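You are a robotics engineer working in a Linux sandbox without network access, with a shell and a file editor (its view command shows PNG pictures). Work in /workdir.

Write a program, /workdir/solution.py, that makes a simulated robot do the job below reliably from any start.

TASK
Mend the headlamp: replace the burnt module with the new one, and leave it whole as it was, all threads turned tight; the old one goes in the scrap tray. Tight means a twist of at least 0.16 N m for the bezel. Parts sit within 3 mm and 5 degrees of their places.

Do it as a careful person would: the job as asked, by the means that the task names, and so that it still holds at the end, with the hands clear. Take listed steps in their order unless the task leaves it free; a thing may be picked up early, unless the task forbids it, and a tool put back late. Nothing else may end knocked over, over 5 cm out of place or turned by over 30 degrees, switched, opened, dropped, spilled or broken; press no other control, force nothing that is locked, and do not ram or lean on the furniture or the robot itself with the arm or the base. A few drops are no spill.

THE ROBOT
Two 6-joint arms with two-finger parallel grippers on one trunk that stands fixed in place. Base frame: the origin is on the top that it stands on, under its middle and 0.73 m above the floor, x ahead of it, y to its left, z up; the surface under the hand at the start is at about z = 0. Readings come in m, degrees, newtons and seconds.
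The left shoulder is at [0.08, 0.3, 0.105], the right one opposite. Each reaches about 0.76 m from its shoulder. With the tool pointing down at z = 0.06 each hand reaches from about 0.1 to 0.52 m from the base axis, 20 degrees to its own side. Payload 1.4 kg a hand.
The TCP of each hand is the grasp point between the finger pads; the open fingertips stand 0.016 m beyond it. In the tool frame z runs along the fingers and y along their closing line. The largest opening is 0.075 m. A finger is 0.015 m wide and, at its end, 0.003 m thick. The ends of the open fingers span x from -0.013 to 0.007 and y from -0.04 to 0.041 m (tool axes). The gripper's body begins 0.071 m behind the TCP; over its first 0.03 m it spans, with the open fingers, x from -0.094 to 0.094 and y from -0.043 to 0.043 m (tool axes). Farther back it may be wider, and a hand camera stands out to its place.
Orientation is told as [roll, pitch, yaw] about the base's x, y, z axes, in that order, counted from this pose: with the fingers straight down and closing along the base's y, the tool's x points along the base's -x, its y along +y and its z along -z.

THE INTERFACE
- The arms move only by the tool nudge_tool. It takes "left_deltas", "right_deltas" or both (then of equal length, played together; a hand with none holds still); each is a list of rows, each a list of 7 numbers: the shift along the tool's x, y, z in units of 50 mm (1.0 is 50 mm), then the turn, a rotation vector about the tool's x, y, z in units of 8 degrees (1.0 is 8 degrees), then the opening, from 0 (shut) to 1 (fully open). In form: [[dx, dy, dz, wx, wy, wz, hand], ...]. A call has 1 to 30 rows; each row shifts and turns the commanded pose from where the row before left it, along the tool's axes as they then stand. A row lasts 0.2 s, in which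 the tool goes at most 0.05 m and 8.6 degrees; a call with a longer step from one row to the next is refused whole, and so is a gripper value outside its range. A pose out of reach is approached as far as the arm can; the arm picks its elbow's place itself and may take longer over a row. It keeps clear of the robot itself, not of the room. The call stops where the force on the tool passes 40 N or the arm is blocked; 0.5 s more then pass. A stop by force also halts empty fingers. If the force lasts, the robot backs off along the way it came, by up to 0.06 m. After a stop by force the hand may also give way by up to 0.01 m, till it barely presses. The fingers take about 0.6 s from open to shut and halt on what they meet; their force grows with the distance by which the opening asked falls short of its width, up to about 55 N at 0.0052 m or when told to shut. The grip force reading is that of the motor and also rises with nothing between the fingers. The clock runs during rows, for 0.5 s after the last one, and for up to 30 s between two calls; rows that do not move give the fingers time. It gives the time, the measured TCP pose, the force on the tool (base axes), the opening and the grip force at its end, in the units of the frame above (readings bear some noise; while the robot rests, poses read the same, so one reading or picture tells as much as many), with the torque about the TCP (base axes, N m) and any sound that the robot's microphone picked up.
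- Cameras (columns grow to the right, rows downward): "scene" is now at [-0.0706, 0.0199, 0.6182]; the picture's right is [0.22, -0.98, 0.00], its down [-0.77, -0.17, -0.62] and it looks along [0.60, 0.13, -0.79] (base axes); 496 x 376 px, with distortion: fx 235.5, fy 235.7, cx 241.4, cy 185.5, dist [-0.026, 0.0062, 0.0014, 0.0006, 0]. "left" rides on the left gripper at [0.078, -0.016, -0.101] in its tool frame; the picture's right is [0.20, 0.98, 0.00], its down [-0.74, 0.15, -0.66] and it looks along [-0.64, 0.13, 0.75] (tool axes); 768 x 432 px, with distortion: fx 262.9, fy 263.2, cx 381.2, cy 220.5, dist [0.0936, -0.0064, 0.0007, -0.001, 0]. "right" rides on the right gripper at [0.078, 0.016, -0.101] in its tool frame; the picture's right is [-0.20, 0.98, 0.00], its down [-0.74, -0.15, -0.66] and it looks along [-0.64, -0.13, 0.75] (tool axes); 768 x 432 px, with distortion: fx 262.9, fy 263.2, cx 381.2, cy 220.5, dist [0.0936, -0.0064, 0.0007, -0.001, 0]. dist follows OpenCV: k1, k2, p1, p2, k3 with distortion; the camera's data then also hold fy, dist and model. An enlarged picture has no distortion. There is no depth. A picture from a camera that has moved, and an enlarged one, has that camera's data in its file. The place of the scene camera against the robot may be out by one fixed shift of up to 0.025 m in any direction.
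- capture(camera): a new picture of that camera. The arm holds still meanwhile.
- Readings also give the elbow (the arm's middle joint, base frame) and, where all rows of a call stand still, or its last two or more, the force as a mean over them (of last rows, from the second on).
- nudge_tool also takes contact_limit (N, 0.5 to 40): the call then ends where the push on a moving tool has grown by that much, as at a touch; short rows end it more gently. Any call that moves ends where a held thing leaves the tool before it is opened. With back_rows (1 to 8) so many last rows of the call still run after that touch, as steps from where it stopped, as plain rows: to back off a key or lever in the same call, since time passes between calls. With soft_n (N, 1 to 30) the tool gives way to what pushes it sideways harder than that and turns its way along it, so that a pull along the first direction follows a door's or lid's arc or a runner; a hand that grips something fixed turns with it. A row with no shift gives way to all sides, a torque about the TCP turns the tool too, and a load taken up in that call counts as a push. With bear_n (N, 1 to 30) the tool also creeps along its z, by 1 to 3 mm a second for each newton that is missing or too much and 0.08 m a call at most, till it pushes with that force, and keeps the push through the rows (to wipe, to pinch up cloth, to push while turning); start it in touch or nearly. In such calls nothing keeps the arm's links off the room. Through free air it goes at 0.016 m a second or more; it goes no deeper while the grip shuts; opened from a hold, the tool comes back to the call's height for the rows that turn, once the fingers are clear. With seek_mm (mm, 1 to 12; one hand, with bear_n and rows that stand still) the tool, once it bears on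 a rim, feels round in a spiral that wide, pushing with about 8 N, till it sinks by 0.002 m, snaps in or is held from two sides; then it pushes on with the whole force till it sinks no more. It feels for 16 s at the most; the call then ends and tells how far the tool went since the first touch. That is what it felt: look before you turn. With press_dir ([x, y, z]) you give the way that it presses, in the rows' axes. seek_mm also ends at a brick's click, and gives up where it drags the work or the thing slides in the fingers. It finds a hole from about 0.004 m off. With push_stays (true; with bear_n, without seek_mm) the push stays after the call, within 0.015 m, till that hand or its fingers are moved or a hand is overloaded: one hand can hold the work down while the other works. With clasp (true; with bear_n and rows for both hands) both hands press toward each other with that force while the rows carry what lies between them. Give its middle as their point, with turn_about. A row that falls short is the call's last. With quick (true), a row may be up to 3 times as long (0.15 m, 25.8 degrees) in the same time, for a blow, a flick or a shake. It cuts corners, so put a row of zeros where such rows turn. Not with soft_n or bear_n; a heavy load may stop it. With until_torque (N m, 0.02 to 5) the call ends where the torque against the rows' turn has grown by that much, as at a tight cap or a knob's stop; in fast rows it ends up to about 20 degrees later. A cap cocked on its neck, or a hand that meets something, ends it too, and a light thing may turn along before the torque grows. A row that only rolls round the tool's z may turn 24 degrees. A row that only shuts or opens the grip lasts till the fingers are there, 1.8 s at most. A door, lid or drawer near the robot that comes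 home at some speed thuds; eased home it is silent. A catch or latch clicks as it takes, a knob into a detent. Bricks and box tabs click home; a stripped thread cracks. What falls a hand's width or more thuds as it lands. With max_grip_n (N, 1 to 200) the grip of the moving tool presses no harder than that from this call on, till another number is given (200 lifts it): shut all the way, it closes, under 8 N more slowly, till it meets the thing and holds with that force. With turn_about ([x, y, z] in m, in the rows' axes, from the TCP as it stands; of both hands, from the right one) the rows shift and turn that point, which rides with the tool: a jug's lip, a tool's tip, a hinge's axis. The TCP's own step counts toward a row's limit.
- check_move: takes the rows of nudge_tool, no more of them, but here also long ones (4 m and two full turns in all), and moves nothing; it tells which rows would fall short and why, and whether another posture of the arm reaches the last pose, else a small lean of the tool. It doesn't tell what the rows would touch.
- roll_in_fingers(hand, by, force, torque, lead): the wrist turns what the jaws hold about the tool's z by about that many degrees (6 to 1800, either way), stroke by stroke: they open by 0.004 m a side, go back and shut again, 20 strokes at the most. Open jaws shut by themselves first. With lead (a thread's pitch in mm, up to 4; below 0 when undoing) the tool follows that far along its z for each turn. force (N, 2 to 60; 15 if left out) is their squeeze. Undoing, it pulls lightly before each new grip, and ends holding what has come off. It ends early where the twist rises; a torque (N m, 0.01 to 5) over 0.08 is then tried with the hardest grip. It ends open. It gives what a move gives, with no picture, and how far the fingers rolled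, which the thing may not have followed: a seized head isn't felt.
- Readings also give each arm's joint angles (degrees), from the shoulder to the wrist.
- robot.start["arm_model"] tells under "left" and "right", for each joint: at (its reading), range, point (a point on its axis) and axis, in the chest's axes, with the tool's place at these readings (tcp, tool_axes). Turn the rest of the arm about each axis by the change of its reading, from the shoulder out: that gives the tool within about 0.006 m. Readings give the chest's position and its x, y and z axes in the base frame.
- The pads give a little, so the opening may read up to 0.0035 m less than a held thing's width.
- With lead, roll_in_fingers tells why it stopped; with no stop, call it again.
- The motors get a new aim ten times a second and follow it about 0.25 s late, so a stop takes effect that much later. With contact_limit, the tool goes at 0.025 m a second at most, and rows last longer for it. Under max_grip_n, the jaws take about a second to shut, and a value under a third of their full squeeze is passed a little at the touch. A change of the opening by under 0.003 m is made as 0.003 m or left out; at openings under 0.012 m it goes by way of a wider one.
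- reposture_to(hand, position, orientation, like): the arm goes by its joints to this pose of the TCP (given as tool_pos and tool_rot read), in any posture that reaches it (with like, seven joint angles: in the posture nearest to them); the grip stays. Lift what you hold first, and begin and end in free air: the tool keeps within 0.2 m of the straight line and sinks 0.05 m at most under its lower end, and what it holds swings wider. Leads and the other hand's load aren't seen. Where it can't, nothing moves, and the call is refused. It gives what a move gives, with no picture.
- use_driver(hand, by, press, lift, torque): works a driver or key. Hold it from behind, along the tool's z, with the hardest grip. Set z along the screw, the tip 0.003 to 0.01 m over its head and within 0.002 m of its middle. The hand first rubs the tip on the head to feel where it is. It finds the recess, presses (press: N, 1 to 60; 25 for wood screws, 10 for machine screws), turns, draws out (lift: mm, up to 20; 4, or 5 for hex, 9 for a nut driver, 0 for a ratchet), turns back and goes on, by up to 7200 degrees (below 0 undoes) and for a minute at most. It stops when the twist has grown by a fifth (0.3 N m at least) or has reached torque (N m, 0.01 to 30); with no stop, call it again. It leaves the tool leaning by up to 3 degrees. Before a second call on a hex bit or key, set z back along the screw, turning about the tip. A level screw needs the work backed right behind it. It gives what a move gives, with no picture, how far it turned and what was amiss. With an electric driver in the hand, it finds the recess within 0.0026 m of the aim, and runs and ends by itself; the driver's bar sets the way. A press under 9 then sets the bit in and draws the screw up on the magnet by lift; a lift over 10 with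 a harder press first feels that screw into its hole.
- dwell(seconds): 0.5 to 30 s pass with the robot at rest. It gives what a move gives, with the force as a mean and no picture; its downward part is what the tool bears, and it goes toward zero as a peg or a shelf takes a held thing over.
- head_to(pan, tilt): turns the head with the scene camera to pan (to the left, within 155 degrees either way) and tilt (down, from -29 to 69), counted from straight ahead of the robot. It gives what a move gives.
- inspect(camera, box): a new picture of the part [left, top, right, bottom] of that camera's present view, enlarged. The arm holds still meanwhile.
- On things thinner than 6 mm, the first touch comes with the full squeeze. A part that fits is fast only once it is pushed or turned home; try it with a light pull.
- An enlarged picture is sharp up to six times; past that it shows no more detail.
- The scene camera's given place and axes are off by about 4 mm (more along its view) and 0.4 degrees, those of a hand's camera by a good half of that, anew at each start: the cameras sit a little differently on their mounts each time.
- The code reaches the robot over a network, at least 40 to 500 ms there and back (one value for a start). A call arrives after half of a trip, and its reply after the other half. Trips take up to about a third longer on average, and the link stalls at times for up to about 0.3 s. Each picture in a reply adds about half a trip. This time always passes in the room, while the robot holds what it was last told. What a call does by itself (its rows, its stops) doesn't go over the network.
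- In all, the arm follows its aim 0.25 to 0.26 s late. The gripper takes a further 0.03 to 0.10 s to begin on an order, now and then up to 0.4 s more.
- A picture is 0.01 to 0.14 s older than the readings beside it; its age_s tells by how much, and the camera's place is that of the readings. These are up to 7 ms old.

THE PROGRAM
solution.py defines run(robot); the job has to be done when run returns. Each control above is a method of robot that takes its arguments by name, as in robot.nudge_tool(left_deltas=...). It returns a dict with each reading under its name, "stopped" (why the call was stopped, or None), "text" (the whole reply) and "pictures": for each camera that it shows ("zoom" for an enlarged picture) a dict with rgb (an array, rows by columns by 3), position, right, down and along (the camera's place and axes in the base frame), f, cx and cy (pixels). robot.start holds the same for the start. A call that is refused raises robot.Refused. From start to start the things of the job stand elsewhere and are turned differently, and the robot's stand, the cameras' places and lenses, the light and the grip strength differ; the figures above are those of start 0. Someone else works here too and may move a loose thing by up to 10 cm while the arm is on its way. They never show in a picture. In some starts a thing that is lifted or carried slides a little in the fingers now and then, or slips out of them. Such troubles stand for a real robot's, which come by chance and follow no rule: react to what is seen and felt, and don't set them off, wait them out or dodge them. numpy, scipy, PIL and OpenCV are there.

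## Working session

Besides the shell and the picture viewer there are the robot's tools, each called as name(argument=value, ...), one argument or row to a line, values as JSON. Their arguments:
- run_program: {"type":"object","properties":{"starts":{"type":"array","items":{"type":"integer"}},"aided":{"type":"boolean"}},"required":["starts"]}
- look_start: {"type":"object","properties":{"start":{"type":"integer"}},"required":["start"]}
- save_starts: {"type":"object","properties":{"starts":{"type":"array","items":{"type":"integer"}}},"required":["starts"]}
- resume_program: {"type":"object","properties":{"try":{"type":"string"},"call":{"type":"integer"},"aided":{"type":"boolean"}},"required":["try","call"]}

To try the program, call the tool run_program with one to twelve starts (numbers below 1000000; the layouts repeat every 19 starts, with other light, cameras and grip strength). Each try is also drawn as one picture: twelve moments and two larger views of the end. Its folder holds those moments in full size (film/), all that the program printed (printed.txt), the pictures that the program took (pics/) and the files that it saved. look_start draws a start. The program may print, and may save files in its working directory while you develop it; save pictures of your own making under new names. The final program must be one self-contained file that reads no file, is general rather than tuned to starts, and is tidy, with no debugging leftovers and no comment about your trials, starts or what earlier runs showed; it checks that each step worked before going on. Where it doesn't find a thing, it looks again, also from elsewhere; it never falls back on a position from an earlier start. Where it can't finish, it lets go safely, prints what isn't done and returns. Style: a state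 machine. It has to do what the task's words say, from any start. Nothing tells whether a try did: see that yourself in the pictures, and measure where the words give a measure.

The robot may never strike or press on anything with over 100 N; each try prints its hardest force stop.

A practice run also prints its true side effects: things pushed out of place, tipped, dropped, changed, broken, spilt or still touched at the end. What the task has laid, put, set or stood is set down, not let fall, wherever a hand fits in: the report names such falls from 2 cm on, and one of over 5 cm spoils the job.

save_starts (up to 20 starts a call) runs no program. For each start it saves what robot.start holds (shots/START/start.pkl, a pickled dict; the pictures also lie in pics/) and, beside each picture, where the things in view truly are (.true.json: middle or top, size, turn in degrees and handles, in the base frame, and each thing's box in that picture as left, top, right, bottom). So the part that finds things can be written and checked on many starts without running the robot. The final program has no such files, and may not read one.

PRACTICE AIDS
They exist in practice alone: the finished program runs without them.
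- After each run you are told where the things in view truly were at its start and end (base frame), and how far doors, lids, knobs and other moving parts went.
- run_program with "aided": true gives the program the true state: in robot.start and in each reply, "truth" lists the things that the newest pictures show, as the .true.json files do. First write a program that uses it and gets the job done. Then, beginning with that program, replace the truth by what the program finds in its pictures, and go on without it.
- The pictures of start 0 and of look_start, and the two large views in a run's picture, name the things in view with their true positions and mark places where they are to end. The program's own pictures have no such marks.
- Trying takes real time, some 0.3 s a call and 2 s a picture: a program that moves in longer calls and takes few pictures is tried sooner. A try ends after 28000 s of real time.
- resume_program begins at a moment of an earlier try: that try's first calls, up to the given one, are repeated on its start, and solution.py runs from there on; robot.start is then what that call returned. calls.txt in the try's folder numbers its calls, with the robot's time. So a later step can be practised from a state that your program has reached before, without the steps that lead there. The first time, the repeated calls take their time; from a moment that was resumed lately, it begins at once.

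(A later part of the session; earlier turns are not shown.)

```bash
cd /workdir && cat src/00_head.py src/10_geometry.py src/20_view.py
```

```text
"""Mends a headlamp: the burnt module comes out and goes in the scrap tray, the new one goes in.

The bezel is unscrewed and stood aside, then the reflector with its lens; the modules are changed; all goes back
in the reverse order and the bezel is screwed up to its stop. A state machine (Job) takes these steps, checks each
by sight or by the grip, and after a mishap frees the hands and goes on from what it then sees.

All places are in a world frame at the middle of the green board, on the bench's top. The board's rim shows each
camera where it truly is, and the round parts are measured by drawing their outlines onto the edges in a picture.
Lengths are in metres unless said otherwise.
"""
import itertools
from collections import Counter, namedtuple
from contextlib import suppress
from enum import Enum, auto
from functools import cached_property

import cv2
import numpy as np
from scipy.optimize import lsq_linear
from scipy.spatial.transform import Rotation

EDGE_FLOOR = 0.035
BOARD_HALF = np.array([0.1605, 0.2405])
BOARD_TOP = 0.012
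BODY_TOP = 0.043
NECK_TOP = 0.05
NECK_BORE = 0.0136
STRAP_TOP = 0.03
TRAY_FLOOR = 0.016
TRAY_RIM = 0.032
TRAY_SIDES = np.array([0.07, 0.09])
TONE_DOUBT = np.array([0.3, 0.12, 0.15])
ANY, BRIGHTER, DARKER, REDDER = np.array([[0, 0, 0], [1, 0, 0], [-1, 0, 0], [0, 1, 0]])
OPEN_WIDTH = 0.075
PADS = np.array([0.002, 0.0, 0.012])

# Outlines of the right hand's fingers as its camera sees them, in tool axes with the jaws shut:
# inner root, inner knee, both corners of the tip, outer knee, shoulder. The left hand is the mirror image.
FINGERS = 1e-3 * np.array([
    [[-28.59, 1.65, -22.35], [-0.98, 3.23, 7.0], [5.53, 1.23, 11.63],
     [8.13, -0.83, 12.81], [7.78, -5.96, -14.21], [5.63, -22.85, -47.76]],
    [[-42.54, 0.95, -37.97], [-5.23, -1.75, 0.31], [6.96, -1.06, 10.66],
     [7.78, 1.64, 12.92], [8.34, 6.42, -15.46], [8.45, 23.71, -57.22]]])


# ---------------------------------------------------------------- geometry

UP = np.array([0.0, 0.0, 1.0])
FINGERS_DOWN = np.diag([-1.0, 1.0, -1.0])
STRAIGHTEST_ELBOW = np.radians(30)


def turn(vector):
    """Rotation matrix of a rotation vector."""
    return cv2.Rodrigues(np.asarray(vector, float))[0]


def turn_vector(matrix):
    return Rotation.from_matrix(matrix).as_rotvec()


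def frame(axes=np.eye(3), origin=(0, 0, 0)):
    result = np.eye(4)
    result[:3, :3], result[:3, 3] = axes, origin
    return result


def nudge_frame(six):
    """Frame for three small turns and three shifts."""
    return frame(turn(six[:3]), six[3:6])


def apply(pose, points):
    return np.asarray(points) @ pose[:3, :3].T + pose[:3, 3]


def unit(vectors):
    vectors = np.asarray(vectors, float)
    return vectors / (np.linalg.norm(vectors, axis=-1, keepdims=True) + 1e-12)


def square_up(axes):
    left, _, right = np.linalg.svd(axes)
    return left @ right


def distance(a, b):
    """Distance in plan view."""
    return float(np.hypot(a[0] - b[0], a[1] - b[1]))


def at_height(point, z):
    return np.array([point[0], point[1], z])


class Chain:
    """Kinematics of one arm in the base frame; angles in radians."""

    def __init__(self, start, side):
        model = start["arm_model"][side]
        self.joints = joints = [i for i, axis in enumerate(model["axis"]) if np.any(axis)]
        chest = frame(square_up(np.transpose(start["chest axes"])), start["chest position"])
        self.home = np.radians(model["at"])[joints]
        self.limits = np.radians(model["range"])[joints]
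        self.limits[2, 0] = STRAIGHTEST_ELBOW
        self.points = apply(chest, np.array(model["point"])[joints])
        self.axes = unit(np.array(model["axis"])[joints]) @ chest[:3, :3].T
        self.tool = chest @ frame(square_up(np.transpose(model["tool_axes"])), model["tcp"])

    def walk(self, angles):
        pose, points, axes = np.eye(4), [], []
        for point, axis, angle in zip(self.points, self.axes, angles - self.home):
            points.append(apply(pose, point))
            axes.append(pose[:3, :3] @ axis)
            spin = turn(axis * angle)
            pose = pose @ frame(spin, point - spin @ point)
        return pose @ self.tool, np.array(points), np.array(axes)

    def forward(self, angles):
        return self.walk(angles)[0]

    def inverse(self, goal, angles, low=-np.inf, high=np.inf):
        """Joint angles near the given ones that reach the goal; at the bounds the tool leans to get near it."""
        angles = np.clip(angles, low, high)
        for _ in range(25):
            pose, points, axes = self.walk(angles)
            miss = np.r_[goal[:3, 3] - pose[:3, 3], 0.05 * turn_vector(goal[:3, :3] @ pose[:3, :3].T)]
            slope = np.vstack([np.cross(axes, pose[:3, 3] - points).T, 0.05 * axes.T])
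            room = np.clip([low - angles, high - angles], -0.3, 0.3)
            step = lsq_linear(slope, miss, room, method="bvls").x
            angles = angles + step
            if np.abs(step).max() < 1e-4:
                break
        return angles


def robust_fit(misses, start, mean, information, scale, rounds=3):
    """Gauss-Newton fit of pixel misses with a Gaussian prior; misses far over scale count little.

    Returns the parameters, their information matrix and the misses left.
    """
    values = np.array(start, float)
    for _ in range(rounds):
        miss = misses(values)
        slope = np.stack([(misses(values + 1e-6 * e) - miss) / 1e-6 for e in np.eye(len(values))], 1)
        weight = 1 / (2 * scale * (1 + (miss / scale) ** 2)) ** 2
        total = information + (slope.T * weight) @ slope
        values -= np.linalg.solve(total, slope.T @ (weight * miss) + information @ (values - mean))
    return values, total, misses(values)


def grid(*ranges):
    """All points of a grid, given (half width, step) for each axis."""
    axes = [np.arange(-half, half + step / 2, step) for half, step in ranges]
    return np.stack(np.meshgrid(*axes), -1).reshape(-1, len(ranges))


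def spread(*sigmas):
    """Information matrix of independent errors."""
    return np.diag(1 / np.hstack(sigmas).astype(float) ** 2)


# ---------------------------------------------------------------- pictures

class View:
    """A picture with its lens and its pose (camera to world)."""

    def __init__(self, picture):
        self.rgb = np.asarray(picture["rgb"], np.float32)
        self.height, self.width = self.rgb.shape[:2]
        self.focal = np.array([picture["f"], picture.get("fy", picture["f"])])
        self.centre = np.array([picture["cx"], picture["cy"]])
        self.lens = np.array(picture.get("dist", np.zeros(5)), float)
        axes = np.stack([picture["right"], picture["down"], picture["along"]], 1)
        self.told = frame(square_up(axes), picture["position"])
        self.pose = self.told
        self.hidden = np.zeros((self.height, self.width), np.uint8)

    def local(self, points, pose=None):
        pose = self.pose if pose is None else pose
        return (np.asarray(points) - pose[:3, 3]) @ pose[:3, :3]

    def project(self, points, pose=None):
        local = self.local(points, pose)
        flat = np.clip(local[..., :2] / np.maximum(local[..., 2:], 1e-3), -2.5, 2.5)
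        x, y = flat[..., 0], flat[..., 1]
        k1, k2, p1, p2, k3 = self.lens
        r2 = np.minimum(x * x + y * y, 6.0)
        gain = 1 + r2 * (k1 + r2 * (k2 + r2 * k3))
        bent = np.stack([x * gain + 2 * p1 * x * y + p2 * (r2 + 2 * x * x),
                         y * gain + 2 * p2 * x * y + p1 * (r2 + 2 * y * y)], -1)
        return bent * self.focal + self.centre

    def rays(self, pixels):
        """Directions of pixels in the camera's own axes."""
        flat = (np.reshape(pixels, (-1, 1, 2)) - self.centre) / self.focal
        flat = cv2.undistortPointsIter(flat, np.eye(3), self.lens, None, None, (cv2.TERM_CRITERIA_COUNT, 20, 0))
        return np.c_[flat[:, 0], np.ones(len(flat))]

    def on_plane(self, rays, z, pose=None):
        pose = self.pose if pose is None else pose
        rays = rays @ pose[:3, :3].T
        return pose[:3, 3] + rays * (z - pose[2, 3]) / np.minimum(rays[:, 2:], -1e-3)

    def pixels_per_metre(self, point):
        return self.focal[0] / max(self.local(point)[2], 0.02)

    def shows(self, pixels, margin=3):
        """Which pixels lie in the picture and are not known to be covered."""
        x, y = np.moveaxis(np.round(pixels).astype(int), -1, 0)
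        inside = (x >= margin) & (x < self.width - margin) & (y >= margin) & (y < self.height - margin)
        return inside & (self.hidden[np.clip(y, 0, self.height - 1), np.clip(x, 0, self.width - 1)] == 0)

    def hide(self, points, margin):
        """Marks the convex outline of the points, grown by a margin in metres, as covered."""
        hull = cv2.convexHull(np.round(self.project(points)).astype(np.int32))
        grow = int(np.ceil(2 * margin * self.pixels_per_metre(np.mean(points, 0))))
        cv2.fillConvexPoly(self.hidden, hull, 1)
        cv2.polylines(self.hidden, [hull], True, 1, max(1, grow))

    def box_round(self, points):
        """A box of the picture's own proportions round the points, for an enlarged picture."""
        pixels, size = self.project(points), np.array([self.width, self.height])
        half = size / 2 * np.clip(np.max((np.ptp(pixels, axis=0) + 12) / size), 1 / 6, 1)
        middle = np.clip((pixels.min(0) + pixels.max(0)) / 2, half, size - half)
        return np.r_[middle - half, middle + half].round().astype(int).tolist()

    @staticmethod
    def sample(image, pixels):
        flat = np.asarray(pixels, np.float32).reshape(-1, pixels.shape[-2], 2)
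        parts = [cv2.remap(image, flat[i:i + 30000], None, cv2.INTER_LINEAR, borderMode=cv2.BORDER_REPLICATE)
                 for i in range(0, len(flat), 30000)]
        return np.concatenate(parts).reshape(*pixels.shape[:-1], -1)

    @cached_property
    def tones(self):
        """Log brightness, redness and yellowness: edges in them outlast shadows."""
        red, green, blue = np.log(cv2.GaussianBlur(self.rgb, (0, 0), 0.8) + 20).transpose(2, 0, 1)
        return np.dstack([(red + 2 * green + blue) / 4, 1.5 * (red - green), green - blue])

    @cached_property
    def slopes(self):
        blurred = cv2.GaussianBlur(self.tones, (0, 0), 1.0)
        return [cv2.Sobel(blurred, cv2.CV_32F, dx, 1 - dx, scale=0.5) for dx in (1, 0)]

    @cached_property
    def board(self):
        """Mask of the green board."""
        green = cv2.GaussianBlur(self.tones[..., 2] - self.tones[..., 1], (0, 0), 1.5)
        mask = (green > np.percentile(green, 98) - 0.09).astype(np.uint8)
        _, labels, stats, _ = cv2.connectedComponentsWithStats(cv2.morphologyEx(mask, cv2.MORPH_OPEN, np.ones((3, 3))))
        large = stats[:, cv2.CC_STAT_AREA] > 0.002 * mask.size
        large[0] = False
        return large[labels]

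    @cached_property
    def board_tones(self):
        return np.median(self.tones[self.board] if self.board.any() else self.tones.reshape(-1, 3), 0)

    @cached_property
    def rim(self):
        """Rays through the board's rim, and rays one pixel farther out."""
        mask = self.board.astype(np.uint8)
        contours = cv2.findContours(mask, cv2.RETR_EXTERNAL, cv2.CHAIN_APPROX_NONE)[0]
        if not contours:
            return np.zeros((2, 0, 3))
        pixels = np.vstack([contour[::3, 0] for contour in contours]).astype(float)
        flat = (self.rays(pixels)[:, :2] * self.focal).astype(np.float32)
        hull = cv2.convexHull(flat)
        outermost = np.array([cv2.pointPolygonTest(hull, point, True) < 3.5 for point in flat.tolist()])
        pixels = pixels[outermost & self.shows(pixels, 6)]
        if len(pixels) < 10:
            return np.zeros((2, 0, 3))
        soft = cv2.GaussianBlur(mask.astype(np.float32), (0, 0), 3)
        slope = np.dstack([cv2.Sobel(soft, cv2.CV_32F, dx, 1 - dx) for dx in (1, 0)])
        normals = -unit(self.sample(slope, pixels))
        green = cv2.GaussianBlur(self.rgb @ np.float32([-0.015, 0.025, -0.01]), (0, 0), 0.8)
        pixels, clear = self.edges(pixels, normals, 3, DARKER, green)
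        return np.array([self.rays(pixels), self.rays(pixels + normals)])[:, clear]

    def rim_misses(self, pose):
        """How many pixels each rim point lies outside the board as seen from the pose."""
        here, beyond = (np.max(np.abs(self.on_plane(rays, BOARD_TOP, pose)[:, :2]) - BOARD_HALF, 1)
                        for rays in self.rim)
        return here / np.maximum(np.abs(beyond - here), 0.7 * (pose[2, 3] - BOARD_TOP) / self.focal[0])

    def normals(self, points, ways, pose=None):
        """Pixels of outline points and the picture's normals there, from (tangent, outward) pairs in space."""
        pixels = self.project(points, pose)
        along = unit(self.project(points + 1e-4 * ways[..., 0, :], pose) - pixels)
        normals = along[..., ::-1] * [1, -1]
        side = np.sum((self.project(points + 1e-4 * ways[..., 1, :], pose) - pixels) * normals, -1, keepdims=True)
        return pixels, np.where(side < 0, -normals, normals)

    def support(self, pixels, normals, outside):
        """How well candidate outlines (candidates x points x 2) lie on edges, from 0 to 1."""
        dx, dy = (self.sample(slope, pixels) for slope in self.slopes)
        across = dx * normals[..., :1] + dy * normals[..., 1:]
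        along = dx * normals[..., 1:] - dy * normals[..., :1]
        strength = np.maximum(np.linalg.norm(across, axis=-1) - np.linalg.norm(along, axis=-1), 0)
        shown = self.shows(pixels)
        merit = shown * (np.sum(across * outside, -1) >= 0) * strength / (strength + 2 * EDGE_FLOOR)
        return merit.sum(-1) / np.maximum(shown.sum(-1), 0.5 * shown.shape[-1])

    def edges(self, pixels, normals, reach, outside, image=None):
        """Finds the edge across each normal; outside tells how the tones change across it.

        Returns the edge pixels and which of them are clear.
        """
        image = self.tones if image is None else image
        steps = np.arange(-reach - 1.5, reach + 1.6, 0.5)
        lines = pixels[:, None] + normals[:, None] * steps[:, None]
        beside = normals[:, None, ::-1] * [1, -1]
        profile = sum(self.sample(image, lines + k * beside) for k in (-1.5, 0, 1.5)) / 3
        change = profile[:, 4:] - profile[:, :-4]
        strength = np.linalg.norm(change, axis=2)
        steps = steps[3:-3]
        before, here, after = strength[:, :-2], strength[:, 1:-1], strength[:, 2:]
        peak = (here >= before) & (here > after) & (np.sum(change[:, 1:-1] * outside[..., None, :], 2) >= 0)
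        merit = peak * np.sqrt(here) * np.exp(-0.5 * (steps / (0.7 * reach)) ** 2)
        rows, best = np.arange(len(pixels)), merit.argmax(1)
        a, b, c = before[rows, best], here[rows, best], after[rows, best]
        offset = steps[best] + 0.25 * np.clip((a - c) / (a - 2 * b + c - 1e-9), -1, 1)
        clear = peak[rows, best] & (b > EDGE_FLOOR) & self.shows(pixels)
        return pixels + normals * offset[:, None], clear
```

```bash
cd /workdir && cat src/40_parts.py src/50_arm.py
```

```text
# ---------------------------------------------------------------- the round parts

# How freely a thing may sit: its likely tilt and rise, and the lowest and highest it is sought at.
Play = namedtuple("Play", "tilt rise low high")
FLAT = Play(0.01, 0.001, 0, 0)
STANDING = Play(0.01, 0.002, -0.003, 0.003)
PERCHED = Play(0.08, 0.005, -0.003, 0.01)
HELD = Play(0.08, 0.005, -0.016, 0.006)


class Shape:
    """A round part whose foot is its origin; sizes are given in millimetres.

    A ring is (radius, height, arc, outside): arc says which stretch of it shows, outside is as in View.edges.
    A wall is (radius, lower height, upper height, outside) and gives the two sides of the outline.
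    """

    def __init__(self, name, radius, height, rings, walls=()):
        self.name, self.radius, self.height = name, radius / 1000, height / 1000
        self.rings, self.walls = rings, walls

    def outline(self, pose, eye, count):
        """Outline seen from the eye, in the part's axes: points, (tangent, outward) pairs and polarity.

        What is sunk in the lamp's neck is left out.
        """
        x, y, z = (eye - pose[:3, 3]) @ pose[:3, :3]
        limb = np.arccos(min(0.95, self.radius / max(np.hypot(x, y), 1e-6)))
        arcs = {"near": (-limb, limb), "far": (limb, 2 * np.pi - limb), "all": (-np.pi, np.pi)}
        rows = []
        for radius, height, arc, outside in self.rings:
            low, high = arcs[arc if arc != "end" else "far" if 1000 * z / height > 1 else "near"]
            steps = int(count * (high - low) * np.sqrt(radius / 15))
            rows += [(radius, height, low + (high - low) * (i + 0.5) / steps, 0, *outside) for i in range(steps)]
        for radius, low, high, outside in self.walls:
            steps = max(2, int(count * (high - low) / 20))
            rows += [(radius, height, angle, 1, *outside)
                     for height in np.linspace(low, high, steps) for angle in (-limb, limb)]
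        if self.radius < NECK_BORE and pose[2, 3] > BODY_TOP - 0.008:
            rows = [row for row in rows if pose[2, 3] + row[1] / 1000 > NECK_TOP]
        radius, height, angle, upright, *outside = np.transpose(rows)
        angle += np.arctan2(y, x)
        outward = np.stack([np.cos(angle), np.sin(angle), 0 * angle], 1)
        tangent = np.where(upright[:, None], UP, np.cross(UP, outward))
        points = (radius[:, None] * outward + height[:, None] * UP) / 1000
        return points, np.stack([tangent, outward], 1), np.transpose(outside)

    def hull(self, pose):
        angles = np.linspace(0, 2 * np.pi, 24)
        return apply(pose, [(self.radius * np.cos(a), self.radius * np.sin(a), z)
                            for a in angles for z in (0, self.height)])

    def spot(self, view, pose, reach, play):
        """Tries the part all round the pose; returns up to three distinct poses with their support."""
        shifts = grid((reach, 0.001), (reach, 0.001), ((play.high - play.low) / 2, 0.001))
        shifts[:, 2] += (play.high + play.low) / 2
        points, ways, outside = self.outline(pose, view.pose[:3, 3], 5)
        points = apply(pose, points)
        pixels = view.project(points + shifts[:, None])
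        support = view.support(pixels, view.normals(points, ways @ pose[:3, :3].T)[1], outside)
        middles, floor, best = pixels.mean(1), max(0.4, 0.8 * support.max()), []
        while len(best) < 3 and support.max() > floor:
            best.append((frame(origin=shifts[support.argmax()]) @ pose, support.max()))
            support[np.linalg.norm(middles - middles[support.argmax()], axis=1) < 3] = 0
        return best

    def fit(self, view, pose, expected, play):
        """Draws the outline from the pose onto the edges; returns the new pose and the share that lies on them."""
        information = spread(play.tilt, play.tilt, 1e-3, 0.05, 0.05, play.rise)
        start = np.linalg.inv(expected) @ pose
        values = np.r_[turn_vector(start[:3, :3]), start[:3, 3]]
        for reach in np.maximum(2, view.pixels_per_metre(pose[:3, 3]) / 1000 * np.array([1.4, 1.1, 0.8, 0.5, 0.3])):
            pose = expected @ nudge_frame(values)
            points, ways, outside = self.outline(pose, view.pose[:3, 3], 14)
            pixels, normals = view.normals(apply(pose, points), ways @ pose[:3, :3].T)
            found, clear = view.edges(pixels, normals, reach, outside)
            values, _, miss = robust_fit(
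                lambda x: np.sum((view.project(apply(expected @ nudge_frame(x), points)) - found) * normals, 1)[clear],
                values, np.zeros(6), information, reach / 2.5)
        shown = max(view.shows(pixels).sum(), 0.3 * len(pixels))
        return expected @ nudge_frame(values), np.sum(np.abs(miss) < reach / 2) / shown

    def refine(self, wide, close, spots, expected, play):
        """The best fit in the close view, from spots in the wide one; of like fits, that nearest the expected."""
        def merit(fit):
            return fit[1] - 10 * np.linalg.norm(fit[0][:3, 3] - expected[:3, 3])

        best = max((self.fit(close, self.fit(wide, pose, expected, play)[0], expected, play) for pose, _ in spots),
                   key=merit, default=(None, 0))
        if spots and best[1] < 0.8:
            step = 0.0018 * unit(at_height(close.pose[:3, 3] - best[0][:3, 3], 0))
            best = max(best, *(self.fit(close, frame(origin=k * step) @ best[0], expected, play) for k in (-1, 1)),
                       key=merit)
        return best


class Part(Shape):
    """A shape that gets handled.

    A face is (radius, height, tones against the board's). The pads take the part at the height pads
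    above its foot with the force squeeze. In the whole lamp its foot is seat above that of its base.
    """

    def __init__(self, *sizes, faces, pads, squeeze, base, seat, **outline):
        super().__init__(*sizes, **outline)
        self.pads, self.squeeze, self.base, self.seat = pads / 1000, squeeze, base, seat / 1000
        angles = np.linspace(0, 2 * np.pi, 6, endpoint=False)
        self.face_points = np.array([(r * np.cos(a), r * np.sin(a), z) for r, z, _ in faces for a in angles]) / 1000
        self.face_tones = np.repeat([tones for _, _, tones in faces], len(angles), 0)

    def postures(self, foot):
        """The poses in which the part may rest on that place."""
        return [frame(origin=foot)]

    def unlikeness(self, view, feet):
        """How far the colours are from those of the part standing at each foot, from 0 to 1."""
        pixels = view.project(feet[:, None] + self.face_points)
        miss = np.sum(((view.sample(view.tones, pixels) - view.board_tones - self.face_tones) / TONE_DOUBT) ** 2, -1)
        return np.where(view.shows(pixels), miss / (miss + 3), 1).mean(1)

    def likely_feet(self, view, feet):
        """Those of the feet at which the colours best suit the part."""
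        unlikeness, best = self.unlikeness(view, feet), []
        while len(best) < 4 and unlikeness.min() < 0.6:
            best.append(feet[unlikeness.argmin()])
            unlikeness[np.linalg.norm(feet - best[-1], axis=1) < self.radius] = 1
        return best


class Toppled(Part):
    """A part on its side or on its head, seen as a plain cylinder of the given tones; its origin is its middle."""

    def __init__(self, part, tones):
        radius, half = 1000 * part.radius, 500 * part.height
        super().__init__("toppled " + part.name, radius, 2 * half,
                         rings=[(radius, -half, "end", ANY), (radius, half, "end", ANY)],
                         walls=[(radius, 1 - half, half - 1, ANY)],
                         faces=[(radius / 2, radius, tones)], pads=0, squeeze=0, base=None, seat=0)

    def middle(self, tilt):
        """Height of the middle when the part touches down with its axis so many degrees from the vertical."""
        return self.radius * np.sin(np.radians(tilt)) + self.height / 2 * np.cos(np.radians(tilt))

    def postures(self, foot):
        return [frame(turn(np.radians(heading) * UP) @ turn([0, np.radians(tilt), 0]), foot + self.middle(tilt) * UP)
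                for tilt, heading in [(0, 0), *((90, heading) for heading in range(0, 180, 10))]]


NECK = Shape("neck", 19, 7, [(19.0, 0, "near", REDDER), (17.7, 6.9, "near", ANY), (13.6, 6.95, "all", BRIGHTER)])
NECK_SIDE = Shape("neck's side", 19, 7, NECK.rings[:2])
REFLECTOR_FOOT = Shape("reflector's foot", 17.7, 23, [(17.65, 0, "near", ANY)])
OLD_MODULE = Part("burnt module", 12.2, 18,
                  rings=[(12.1, 16.35, "all", ANY), (9.65, 17.4, "all", ANY), (12.1, 0, "near", ANY)],
                  walls=[(12.1, 2, 15, ANY)],
                  faces=[(6, 17.4, (-0.85, 0.27, 0.05)), (11, 17, (-0.75, 0.17, -0.04))],
                  pads=14.5, squeeze=15, base=NECK, seat=0)
NEW_MODULE = Part("new module", 12.2, 18,
                  rings=[(12.1, 16.35, "all", ANY), (9.7, 17.4, "all", REDDER), (12.1, 0, "near", ANY)],
                  walls=[(12.15, 2, 15, ANY)],
                  faces=[(1, 19, (0.35, 0.19, 0.5)), (6.5, 17.4, (0.55, 0.11, -0.04))],
                  pads=14.5, squeeze=15, base=NECK, seat=0)
OPTICS = Part("reflector and lens", 17.7, 32.3,
              rings=[(17.65, 32.3, "all", DARKER), (17.75, 23.4, "near", ANY), (17.65, 0, "near", ANY)],
              walls=[(17.7, 2, 22, ANY)],
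              faces=[(5, 32, (0.35, 0.01, -0.09)), (14, 32, (0.3, 0.02, -0.09))],
              pads=11, squeeze=15, base=NECK, seat=12)
REFLECTOR = Part("reflector", 17.7, 23.2,
                 rings=[(17.7, 23.2, "all", ANY), (15.15, 23.2, "all", ANY)],
                 faces=[(16.5, 23.2, (-0.35, 0.13, -0.04)), (11, 23.2, (-0.45, 0.09, -0.09))],
                 pads=11, squeeze=15, base=NECK, seat=12)
LENS = Part("lens", 17.7, 15.6,
            rings=[(17.65, 15.6, "all", DARKER), (17.7, 6.6, "near", DARKER)],
            faces=[(5, 15.6, (0.35, 0.01, -0.09)), (14, 15.6, (0.3, 0.02, -0.09))],
            pads=12, squeeze=15, base=REFLECTOR, seat=17)
BEZEL = Part("bezel", 23.6, 48.8,
             rings=[(23.6, 0, "near", ANY), (14.65, 48.8, "all", ANY), (22.25, 48.6, "all", ANY)],
             walls=[(23.65, 3, 40, ANY)],
             faces=[(8, 48.8, (-1.5, 0.1, -0.04)), (18.5, 48.8, (-0.9, 0.08, -0.12))],
             pads=18, squeeze=22, base=NECK, seat=5)
TOPPLED = {part: Toppled(part, tones) for part, tones in (
    (OLD_MODULE, (-1.0, 0.15, -0.05)), (NEW_MODULE, (-0.2, 0.6, 0.33)), (OPTICS, (0.1, 0.03, -0.08)),
    (REFLECTOR, (-0.3, 0.1, -0.05)), (LENS, (0.3, 0.02, -0.09)), (BEZEL, (-1.1, 0.08, -0.1)))}


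def find_patch(view, redness, yellowness, z):
    """Middle and sides of the largest patch on or near the board whose colour lies in the given ranges, or None."""
    _, red, yellow = np.moveaxis(view.tones - view.board_tones, -1, 0)
    mask = (redness[0] < red) & (red < redness[1]) & (yellowness[0] < yellow) & (yellow < yellowness[1])
    mask = cv2.morphologyEx(mask.astype(np.uint8), cv2.MORPH_OPEN, np.ones((3, 3)))
    if len(rows) < 40:
        return None
    points = view.on_plane(view.rays(np.c_[columns, rows].astype(float)), z)[:, :2]
    points = points[np.all(np.abs(points) < BOARD_HALF + [0.04, 0.12], 1)]
    if len(points) < 40:
        return None
    points = points[np.linalg.norm(points - np.median(points, 0), axis=1) < 0.08]
    if len(points) < 40:
        return None
    middle, sides, _ = cv2.minAreaRect(points.astype(np.float32))
    return np.array(middle), np.sort(sides)


def find_lamp(view):
    """Foot of the lamp's neck, roughly, or None."""
    patch = find_patch(view, (0.62, 1.1), (0.2, 1.0), BODY_TOP - 0.005)
    return at_height(patch[0], BODY_TOP) if patch and 0.03 < patch[1][0] and patch[1][1] < 0.1 else None


def find_tray(view):
    """Middle of the scrap tray's floor, or None unless all of it is seen."""
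    patch = find_patch(view, (0.9, 3.0), (-0.3, 0.2), TRAY_FLOOR + 0.007)
    return at_height(patch[0], TRAY_FLOOR) if patch and np.abs(patch[1] - TRAY_SIDES - 0.008).max() < 0.02 else None


def stays_behind(lamp, before, after):
    """Whether the lamp's orange body kept its place in the world, not in the picture, while the hand rose."""
    points = lamp + grid((0.04, 0.001), (0.04, 0.001), (0, 1)) - 0.003 * UP
    points = points[before.shows(before.project(points)) & after.shows(after.project(points))]

    def orange(view, projector):
        return np.clip(view.sample(view.tones, projector.project(points))[:, 1] - before.board_tones[1], 0.35, 0.6)

    first = orange(before, before)
    return np.abs(orange(after, after) - first).sum() < np.abs(orange(after, before) - first).sum()


# ---------------------------------------------------------------- the arms

class Trouble(Exception):
    """A step did not turn out as it should."""


def hold_for(pads, lean):
    """Tool pose in the axes of an upright part that the pads take so high over its foot."""
    return frame(turn([0, -np.radians(lean), 0]) @ FINGERS_DOWN, pads * UP) @ frame(origin=-PADS)


class Arm:
    """One arm with its gripper and camera.

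    It is steered by the foot of an upright part that it holds or is about to take: hold is the tool's pose
    in that part's axes, and spin (degrees) turns the hand clockwise from the line out of the shoulder.
    """

    FRICTION = np.radians([0.2, 0.7, 0.55, 0.4, 0.25, 0.35])
    SHAKE = np.outer([2.2, -1.9, 1.6, -1.4, 1.25, -1.1, 1.0, -0.9, 0.8, -0.7, 0], FRICTION * [1, 1, -1, 1, 1, 1])

    def __init__(self, robot, side, base):
        self.robot, self.side = robot, side
        self.chain = Chain(robot.start, side)
        self.calibration = Calibration(self.chain, base)
        self.shoulder = apply(base, self.chain.points[0])
        self.outward = base[:3, 1] * (1 if side == "left" else -1)
        self.ahead = base[:3, 0]
        self.read(robot.start)
        self.command = self.goal = self.angles
        self.opening, self.part = 1.0, None
        self.hold, self.spin = frame(FINGERS_DOWN), 0
        view = View(robot.start["pictures"][side])
        self.told_mount = np.linalg.inv(self.chain.forward(self.angles)) @ view.told
        self.mount = find_mount(view, side, self.told_mount)

    def read(self, reply):
        reading = {key[len(self.side) + 1:]: value for key, value in reply.items() if key.startswith(self.side + "_")}
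        axes = Rotation.from_euler("xyz", reading["tool_rot"], degrees=True).as_matrix() @ FINGERS_DOWN
        rough = np.radians(reading["joint angles"])[self.chain.joints]
        self.angles = self.chain.inverse(frame(axes, reading["tool_pos"]), rough)
        self.width, self.twist = reading["gripper_width"], reading["ft_torque"][2]

    @property
    def tool(self):
        return self.calibration.tool(self.angles)

    @property
    def held(self):
        """Pose of the part that the hand holds or aims at."""
        return self.tool @ np.linalg.inv(self.hold)

    @property
    def tips(self):
        """Height of the fingertips over that part's foot."""
        return apply(self.hold, PADS + 0.004 * UP)[2]

    def bearing(self, point):
        return np.arctan2(point[1] - self.shoulder[1], point[0] - self.shoulder[0])

    def stand(self, point, spin):
        return frame(turn((self.bearing(point) - np.radians(spin)) * UP), point)

    def margin(self, point, spin, hold):
        """Degrees left to the nearest joint limit in that pose; below zero, by how much the tool must lean."""
        goal = self.stand(point, spin) @ hold
        seed = np.r_[self.bearing(point), self.chain.home[1:5], -np.radians(spin)]
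        seed[[0, 5]] *= self.chain.axes[[0, 5], 2]
        angles, (low, high) = self.calibration.angles(goal, seed), self.calibration.bounds()
        room = np.minimum(angles - low, high - angles) * [1, 1, 0.4, 1, 1, 1]
        lean = turn_vector(goal[:3, :3].T @ self.calibration.tool(angles)[:3, :3])
        return np.degrees(room.min() - np.linalg.norm(lean))

    def send(self, rows, **options):
        try:
            reply = self.robot.nudge_tool(**{self.side + "_deltas": rows}, **options)
        except self.robot.Refused as refusal:
            raise Trouble(f"a move was refused ({refusal})")
        self.read(reply)
        if reply["stopped"]:
            self.command = self.goal = self.angles
            raise Trouble(f"the {self.side} arm stopped ({reply['stopped']})")

    def play(self, commands):
        """Commands the joint angles one after the other, a row each."""
        low, high = self.calibration.bounds()
        rows, angles = [], self.command
        for target in np.clip(commands, low - 0.007, high + 0.007):
            whole = np.linalg.inv(self.chain.forward(angles)) @ self.chain.forward(target)
            pieces = 1 + int(max(np.linalg.norm(whole[:3, 3]) / 0.047,
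                                 np.degrees(np.linalg.norm(turn_vector(whole[:3, :3]))) / 8.3))
            poses = [self.chain.forward(between) for between in np.linspace(angles, target, pieces + 1)]
            for before, after in zip(poses, poses[1:]):
                step = np.linalg.inv(before) @ after
                rows.append(np.r_[step[:3, 3] / 0.05, np.degrees(turn_vector(step[:3, :3])) / 8, self.opening].tolist())
            angles = target
        for first in range(0, len(rows), 30):
            self.send(rows[first:first + 30])
        self.command = angles
        if self.part and not self.holds(self.part):
            raise Trouble(f"the {self.part.name} left the fingers")

    def follow(self, poses):
        """Moves the tool through the poses, leading each joint by its friction."""
        path = [self.goal]
        for pose in poses:
            path.append(self.calibration.angles(pose, path[-1]))
        self.play(path[1:] + self.FRICTION * np.clip(np.diff(path, axis=0) / np.radians(0.08), -1, 1))
        self.goal = path[-1]

    def move(self, point, spin=None, step=0.025, swing=6.5):
        """Takes the part's foot straight to the point, by at most step metres and swing degrees a row."""
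        self.spin = self.spin if spin is None else spin
        start = self.calibration.tool(self.goal) @ np.linalg.inv(self.hold)
        origin = start[:3, 3]
        first_spin = (np.degrees(self.bearing(origin) - np.arctan2(start[1, 0], start[0, 0])) + 180) % 360 - 180
        tilt = turn_vector(self.stand(origin, first_spin)[:3, :3].T @ start[:3, :3])
        rows = 1 + int(max(np.linalg.norm(point - origin) / step, abs(self.spin - first_spin) / swing,
                           np.degrees(np.linalg.norm(tilt)) / swing))
        self.follow([self.stand(origin + (point - origin) * t, first_spin + (self.spin - first_spin) * t)
                     @ frame(turn(tilt * (1 - t))) @ self.hold for t in np.arange(1, rows + 1) / rows])

    def shake(self, point):
        """Comes to rest on the point with a fading shake, which frees the joints from their friction."""
        goal = self.calibration.angles(self.stand(point, self.spin) @ self.hold, self.goal)
        self.play(goal + self.SHAKE)
        self.goal = goal

    def settle(self, point):
        """Comes to rest on a point in free air; what it misses by shows how far the command has crept."""
        self.shake(point)
        self.command = self.command + 0.4 * (self.angles - self.command)

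    def rise(self, z, step=0.012):
        if self.held[2, 3] < z - 0.002:
            self.move(at_height(self.held[:3, 3], z), step=step)

    def holds(self, part):
        return abs(self.width - 2 * part.radius + 0.0013) < 0.002

    def open(self, width=OPEN_WIDTH):
        self.opening, self.part = min(1.0, width / OPEN_WIDTH), None
        self.send([[0, 0, 0, 0, 0, 0, self.opening]])

    def close(self, part, squeeze=None):
        width, self.opening = self.width, 0.0
        self.send([[0, 0, 0, 0, 0, 0, 0.0]], max_grip_n=squeeze or part.squeeze)
        if not self.holds(part):
            self.open(width)
            raise Trouble(f"the fingers did not close on the {part.name}")
        self.part = part

    def placed(self, picture):
        """The view of a picture from this hand's camera, with the fingers marked."""
        view, tool = View(picture), self.tool
        view.pose = tool @ self.mount
        for corners in finger_corners(self.side, self.width):
            view.hide(apply(tool, [*corners[2:], [0.008, corners[2, 1], -0.05]]), 0.0005)
        return view

    def look(self):
        """A wide view, from which the arm also learns where it truly is."""
        picture = self.robot.capture(camera=self.side)["pictures"][self.side]
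        bare = View(picture)
        if self.mount is None:
            self.mount = find_mount(bare, self.side, self.told_mount)
            if self.mount is None:
                raise Trouble(f"the {self.side} fingers cannot be made out")
        self.sure = self.calibration.learn(bare, self.angles, self.mount)
        return self.placed(picture)

    def close_up(self, wide, points):
        box = wide.box_round(points)
        return self.placed(self.robot.inspect(camera=self.side, box=box)["pictures"]["zoom"])

    def measure(self, wide, *sought):
        """Poses of shapes, each given with its expected pose, how far aside it may be and its play; None if unseen.

        Earlier shapes may cover later ones. Those that stand at a known height refine the calibration.
        """
        tool, close, poses = self.tool, None, []
        for shape, expected, reach, play in sought:
            spots = shape.spot(wide, expected, reach, play)
            if spots and close is None:
                hulls = [other.hull(pose) for other, pose, *_ in sought[1:]]
                close = self.close_up(wide, np.vstack([shape.hull(spots[0][0]), *hulls]))
            pose, share = shape.refine(wide, close, spots, expected, play)
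            poses.append(np.linalg.inv(tool) @ pose if share > 0.58 else None)
            if share > 0.75 and play is STANDING and expected[2, 3] in (0, BOARD_TOP, BODY_TOP):
                doubt = 0.025 * np.sum(wide.local(pose[:3, 3]) ** 2)
                self.calibration.learn_height(self.angles, poses[-1][:3, 3], expected[2, 3], doubt)
            for view in filter(None, (wide, close)):
                view.hide(shape.hull(expected if poses[-1] is None else pose), 0.0005)
        return [None if pose is None else self.tool @ pose for pose in poses]
```

```bash
cd /workdir && cat dev.py stub.py exp.py t_top.py sh.sh vf.py
```

```text
"""Development wrapper: logs calls, fits and the truth."""
import sys,pickle,time,traceback,importlib,numpy as np,cv2
sys.path.insert(0,'/workdir')
import lamp
from lamp import *
np.set_printoptions(suppress=True,linewidth=220,precision=1,floatmode='fixed')
G=dict(clock=0,n=0,truth={},pic=0,Bc=None); FITS=[]; SH=[]
def out(*a):
    with open('dbg.txt','a') as f: print(f"[{G['n']} {G['clock']:.0f}s]",*a,file=f)
def W(p): return (np.asarray(p)+(G['Bc'] if G['Bc'] is not None else 0))*1000
class Rec:
    def __init__(s,r): s.r=r; s.start=r.start; s.Refused=r.Refused; s.see(r.start)
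    def see(s,r):
        G['clock']=r.get('clock',G['clock'])
        for t in r.get('truth') or []:
            if 'centre' in t:
                if t['name']=='headlamp board': G['Bc']=np.array([*t['centre'][:2],0])
                if any(k in t['name'] for k in ('switch','board','leaflet')) or 'foot_top_z' not in t: continue
                v=(*t['centre'][:2],t['foot_top_z'][0],t['tilt'])
                if G['truth'].get(t['name'])!=v: out('      TRUTH',t['name'],np.array(v[:3])*1000,'tilt',t['tilt'],'yaw',t['yaw'])
                G['truth'][t['name']]=v
    def __getattr__(s,name):
        def call(**kw):
            G['n']+=1; r=getattr(s.r,name)(**kw); s.see(r); G['last']=r
            for p in r.get('pictures',{}).values(): p['n']=G['n']
            extra=[l for l in r['text'].split('\n') if any(k in l for k in ('sound','hear','reach','stopp','Stop','click','thud','crack'))]
            if r['stopped'] or extra: out('   NOTE',r['stopped'],extra)
            return r
        return call
def wrap(cls,name,fn,before=None):
    if not hasattr(cls,name): return
    f=getattr(cls,name)
    def g(s,*a,**k):
        pre=before(s,*a,**k) if before else None
        r=f(s,*a,**k); fn(s,r,pre,*a,**k); return r
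    setattr(cls,name,g)
def st(a):
    r=G['last']; h=a.held; e=(a.tool[:3,3]-a.calibration.tool(a.goal)[:3,3])*1000
    return f"{a.side[0]} foot {W(h[:3,3])} tilt {lamp.tilt_of(h):.1f} spin {a.spin:.0f} err {e} F {r.get(a.side+'_wrist_force')} tw {a.twist} w {a.width}"
for m in ('move','shake'): wrap(Arm,m,lambda s,r,pre,*a,m=m,**k:out(m,st(s)))
for m in ('open','close'): wrap(Arm,m,lambda s,r,pre,*a,m=m,**k:out(m,st(s),G['last'].get(s.side+'_gripper_force')))
wrap(Arm,'look',lambda s,r,pre:out('  look',s.sure,'jump',(s.tool[:3,3]-pre)*1000,'dq',np.degrees(s.calibration.values[:6])),lambda s:s.tool[:3,3])
wrap(Arm,'shake',lambda s,r,pre,*a:SH.append((G['n'],s.side,s.part is not None,s.goal,s.angles,s.command)))
wrap(View,'__init__',lambda s,r,pre,p:setattr(s,'n',p.get('n',0)))
def spot(s,r,pre,v,*a,**k): G['sup']=[round(float(x[1]),2) for x in r]; r or isinstance(s,Toppled) or out('    nospot',s.name)
wrap(Shape,'spot',spot)
def fit(s,r,pre,v,p,ex,play):
    tilt,rise=play.tilt,play.rise
    FITS.append(dict(n=v.n,name=s.name,cam=v.pose,pose=r[0],start=p,expected=ex,rise=rise,share=r[1],tilt=tilt,hidden=np.packbits(v.hidden),zoom=not v.lens.any(),truth=dict(G['truth']),Bc=G['Bc']))
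    if not v.lens.any(): out('    fit',s.name,W(r[0][:3,3]),'tilt',np.degrees(r[0][:2,2]),f"sup {G['sup']} share {r[1]:.2f}")
wrap(Shape,'fit',fit)
wrap(Job,'plan',lambda s,r,pre,part,*a:out('PLAN',part.name,r[0].side,'lean',round(float(np.degrees(np.arcsin(r[1][0,2])))),r[2]))
wrap(Job,'find',lambda s,r,pre,v,part,shape:out('  find',shape.name,v.n,None if r is None else (W(r[:3,3]),r[:3,2].round(2))))
wrap(Job,'plan_tumble',lambda s,r,pre,part:out('PLAN',part.name,r[0].side,'tumble',*r[1:]))
SHAPES={s.name:s for s in [*vars(lamp).values(),*TOPPLED.values()] if isinstance(s,Shape)}
class Pk(pickle.Pickler):
    def persistent_id(s,o): return o.name if isinstance(o,Shape) else 'robot' if isinstance(o,Rec) else None
def snap(job,step):
    out('=====',step.name)
    if job.scene is not None:
        for k in ('tones','slopes','board','rim','board_tones'): job.scene.__dict__.pop(k,None)
    Pk(open(f"state_{G['n']}_{step.name}.pkl",'wb')).dump((job,{k:G[k] for k in ('n','truth','Bc','clock')}))
def load_state(robot,path):
    rec=Rec(robot)
    class Up(pickle.Unpickler):
        def persistent_load(s,p): return rec if p=='robot' else SHAPES[p]
    job,g=Up(open('/workdir/runs/'+path,'rb')).load(); G.update(g); G['last']=robot.start; job.__dict__.setdefault('toppled',{})
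    return job
for step in Step: wrap(Job,step.name.lower(),lambda *a,**k:None,lambda s,step=step:snap(s,step))
for name in ('find_tray','find_lamp'):
    def g(v,f=getattr(lamp,name),name=name):
        r=f(v); out('  '+name,v.n,None if r is None else W(r)); return r
    setattr(lamp,name,g)
def sb(l,a,b,f=lamp.stays_behind):
    r=f(l,a,b); out('  stays_behind',r); FITS.append(dict(name='stays',lamp=l,n=[a.n,b.n],cams=[a.pose,b.pose],hidden=[np.packbits(v.hidden) for v in (a,b)],r=r)); return r
lamp.stays_behind=sb
_t=Trouble.__init__
def ti(s,*a): _t(s,*a); out('!!!! TROUBLE',*a)
Trouble.__init__=ti
def run(robot,state=None,script=None):
    t=time.time()
    try:
        if state is None: lamp.run(Rec(robot))
        elif script is None: load_state(robot,state).run()
        else: script(load_state(robot,state))
    except Exception: out(traceback.format_exc()); print(traceback.format_exc()[-600:])
    finally: out('END real',round(time.time()-t)); pickle.dump(FITS,open('fits.pkl','wb')); pickle.dump(SH,open('shakes.pkl','wb'))
import sys
sys.path.insert(0,'/workdir')
import dev
from exp import SCRIPTS
def run(robot):
    t=robot.start['clock']
    dev.run(robot,*(SCRIPTS[min(SCRIPTS,key=lambda k:abs(k-t))] if t>1 else ()))
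from dev import *
def stand_up(job,part,first=None,rounds=5):
    for i in range(rounds):
        try:
            if i==0 and first: first()
            elif part in job.toppled: job.right()
            else: return
            if part not in job.toppled: out('STANDS',part.name); return
        except Trouble: job.recover()
def topple(job,part):
    def first():
        job.approach(part,job.feet[part])
        job.toppled[part]=frame(origin=job.feet[part]+part.height/2*UP)
        f=job.find_toppled; job.find_toppled=lambda v,p:(job.__dict__.pop('find_toppled'),True)[1]
        job.right()
    out('######## TOPPLE',part.name); stand_up(job,part,first)
def s227(job):
    stand_up(job,NEW_MODULE,lambda:job.search(job.arms[0],NEW_MODULE))
    topple(job,BEZEL); topple(job,OPTICS)
SCRIPTS={286:('032_start227/state_196_FIT_NEW.pkl',s227)}
from vf import *
import t_snap,time
job,G=t_snap.load('032_start227/state_216_RECOVER.pkl'); job.toppled={}
files=load('032_start227')
print(G['truth']['new module'],G['Bc'])
for n in (200,203):
    v=View(pic(files[n]))
    if n==203: v.pose=job.scene.pose
    else:
        j,_=t_snap.load('032_start227/state_196_FIT_NEW.pkl'); a=j.arms[0]
        import pickle
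        v.pose=a.calibration.base@v.told
        a.angles=a.chain.inverse(v.told@np.linalg.inv(a.told_mount),a.angles); a.width=.052; a.calibration.learn(v,a.angles,a.mount); v=a.placed(pic(files[n]))
    t=time.time(); p=job.find(v,NEW_MODULE,TOPPLED[NEW_MODULE]); print(n,None if p is None else ((p[:3,3]+G['Bc'])*1000,p[:3,2]*100),time.time()-t)
    if p is not None: print(job.find_toppled(v,NEW_MODULE),[ (x.side if hasattr(x,'side') else x) for x in job.plan_tumble(NEW_MODULE)],TOPPLED[NEW_MODULE].spot(v,p,0.001,FLAT)[0][1])
#!/bin/bash
# sh.sh RUN FROM_STEP [TO_STEP]: compact log, best fit only
python3 - "$@" <<'P'
import sys,re
run,a=sys.argv[1:3]; b=sys.argv[3] if len(sys.argv)>3 else '@@@'
L=open(f'/workdir/runs/{run}/dbg.txt').read().split('\n'); on=False; out=[]
for l in L:
    n=int(l[1:].split()[0]) if l.startswith('[') else -1
    if (a.isdigit() and n>=int(a)) or '===== '+a in l: on=True
    if on and ((b.isdigit() and n>int(b)) or '===== '+b in l): break
    if not on: continue
    l=re.sub(r' dq \[.*','',l); l=re.sub(r' sup \[.*?\]','',l); l=re.sub(r' +',' ',l)
    if 'look True' in l: continue
    if ' fit ' in l and out and out[-1].split('[')[1]==l.split('[')[1]:
        if float(l.split()[-1])>float(out[-1].split()[-1]): out[-1]=l
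        continue
    out.append(l)
print('\n'.join(out))
P
"""python3 vf.py run n1 n2 ... : draws the fits of these calls"""
from t_cal import *
import sys,os,lamp
SH={s.name:s for s in vars(lamp).values() if isinstance(s,Shape)}
def load(run):
    calls=[l.split() for l in open(f'/workdir/runs/{run}/calls.txt')]; ns=[int(c[0]) for c in calls if c[-1] in('capture','inspect')]
    fs=sorted((f for f in glob.glob(f'/workdir/runs/{run}/pics/*.png') if not os.path.basename(f).startswith('000')),key=lambda f:int(os.path.basename(f).split('_')[0]))
    return dict(zip(ns[len(ns)-len(fs):],fs))
def pic(f):
    p=json.load(open(f[:-4]+'.json')); p['rgb']=cv2.imread(f)[...,::-1]; return p
def view(files,F):
    v=View(pic(files[F['n']])); v.pose=F['cam']; v.hidden=np.resize(np.unpackbits(F["hidden"]),v.hidden.size).reshape(v.hidden.shape).copy(); return v
def draw(v,sh,pose,im=None):
    im=np.clip(v.rgb*(1-.25*v.hidden[...,None]),0,255).astype(np.uint8).copy() if im is None else im
    pts,ways,r=sh.outline(pose,v.pose[:3,3],8); px,n=v.normals(apply(pose,pts),ways@pose[:3,:3].T); f,cl=v.edges(px,n,3,r)
    for p,g,c,s in zip(px,f,cl,v.shows(px)):
        m=np.linalg.norm(p-g)
        if s: cv2.circle(im,tuple(np.round(p*16).astype(int)),16,(0,255,0) if c and m<1 else (255,255,0) if c else (255,0,0),-1,cv2.LINE_AA,4)
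    return im
if __name__=='__main__':
    ims=[]
    for a in sys.argv[1:]:
        if '_' in a: run=a; files=load(run); Fs=pickle.load(open(f'runs/{run}/fits.pkl','rb')); continue
        n=int(a); im=None
        for F in Fs:
            if F['name']!='stays' and F['n']==n: im=draw(view(files,F),SH[F['name']],F['pose'],im)
        ims.append(pic(files[n])['rgb'].copy() if im is None else im)
    mont(ims,'pics/m.png',2)
```

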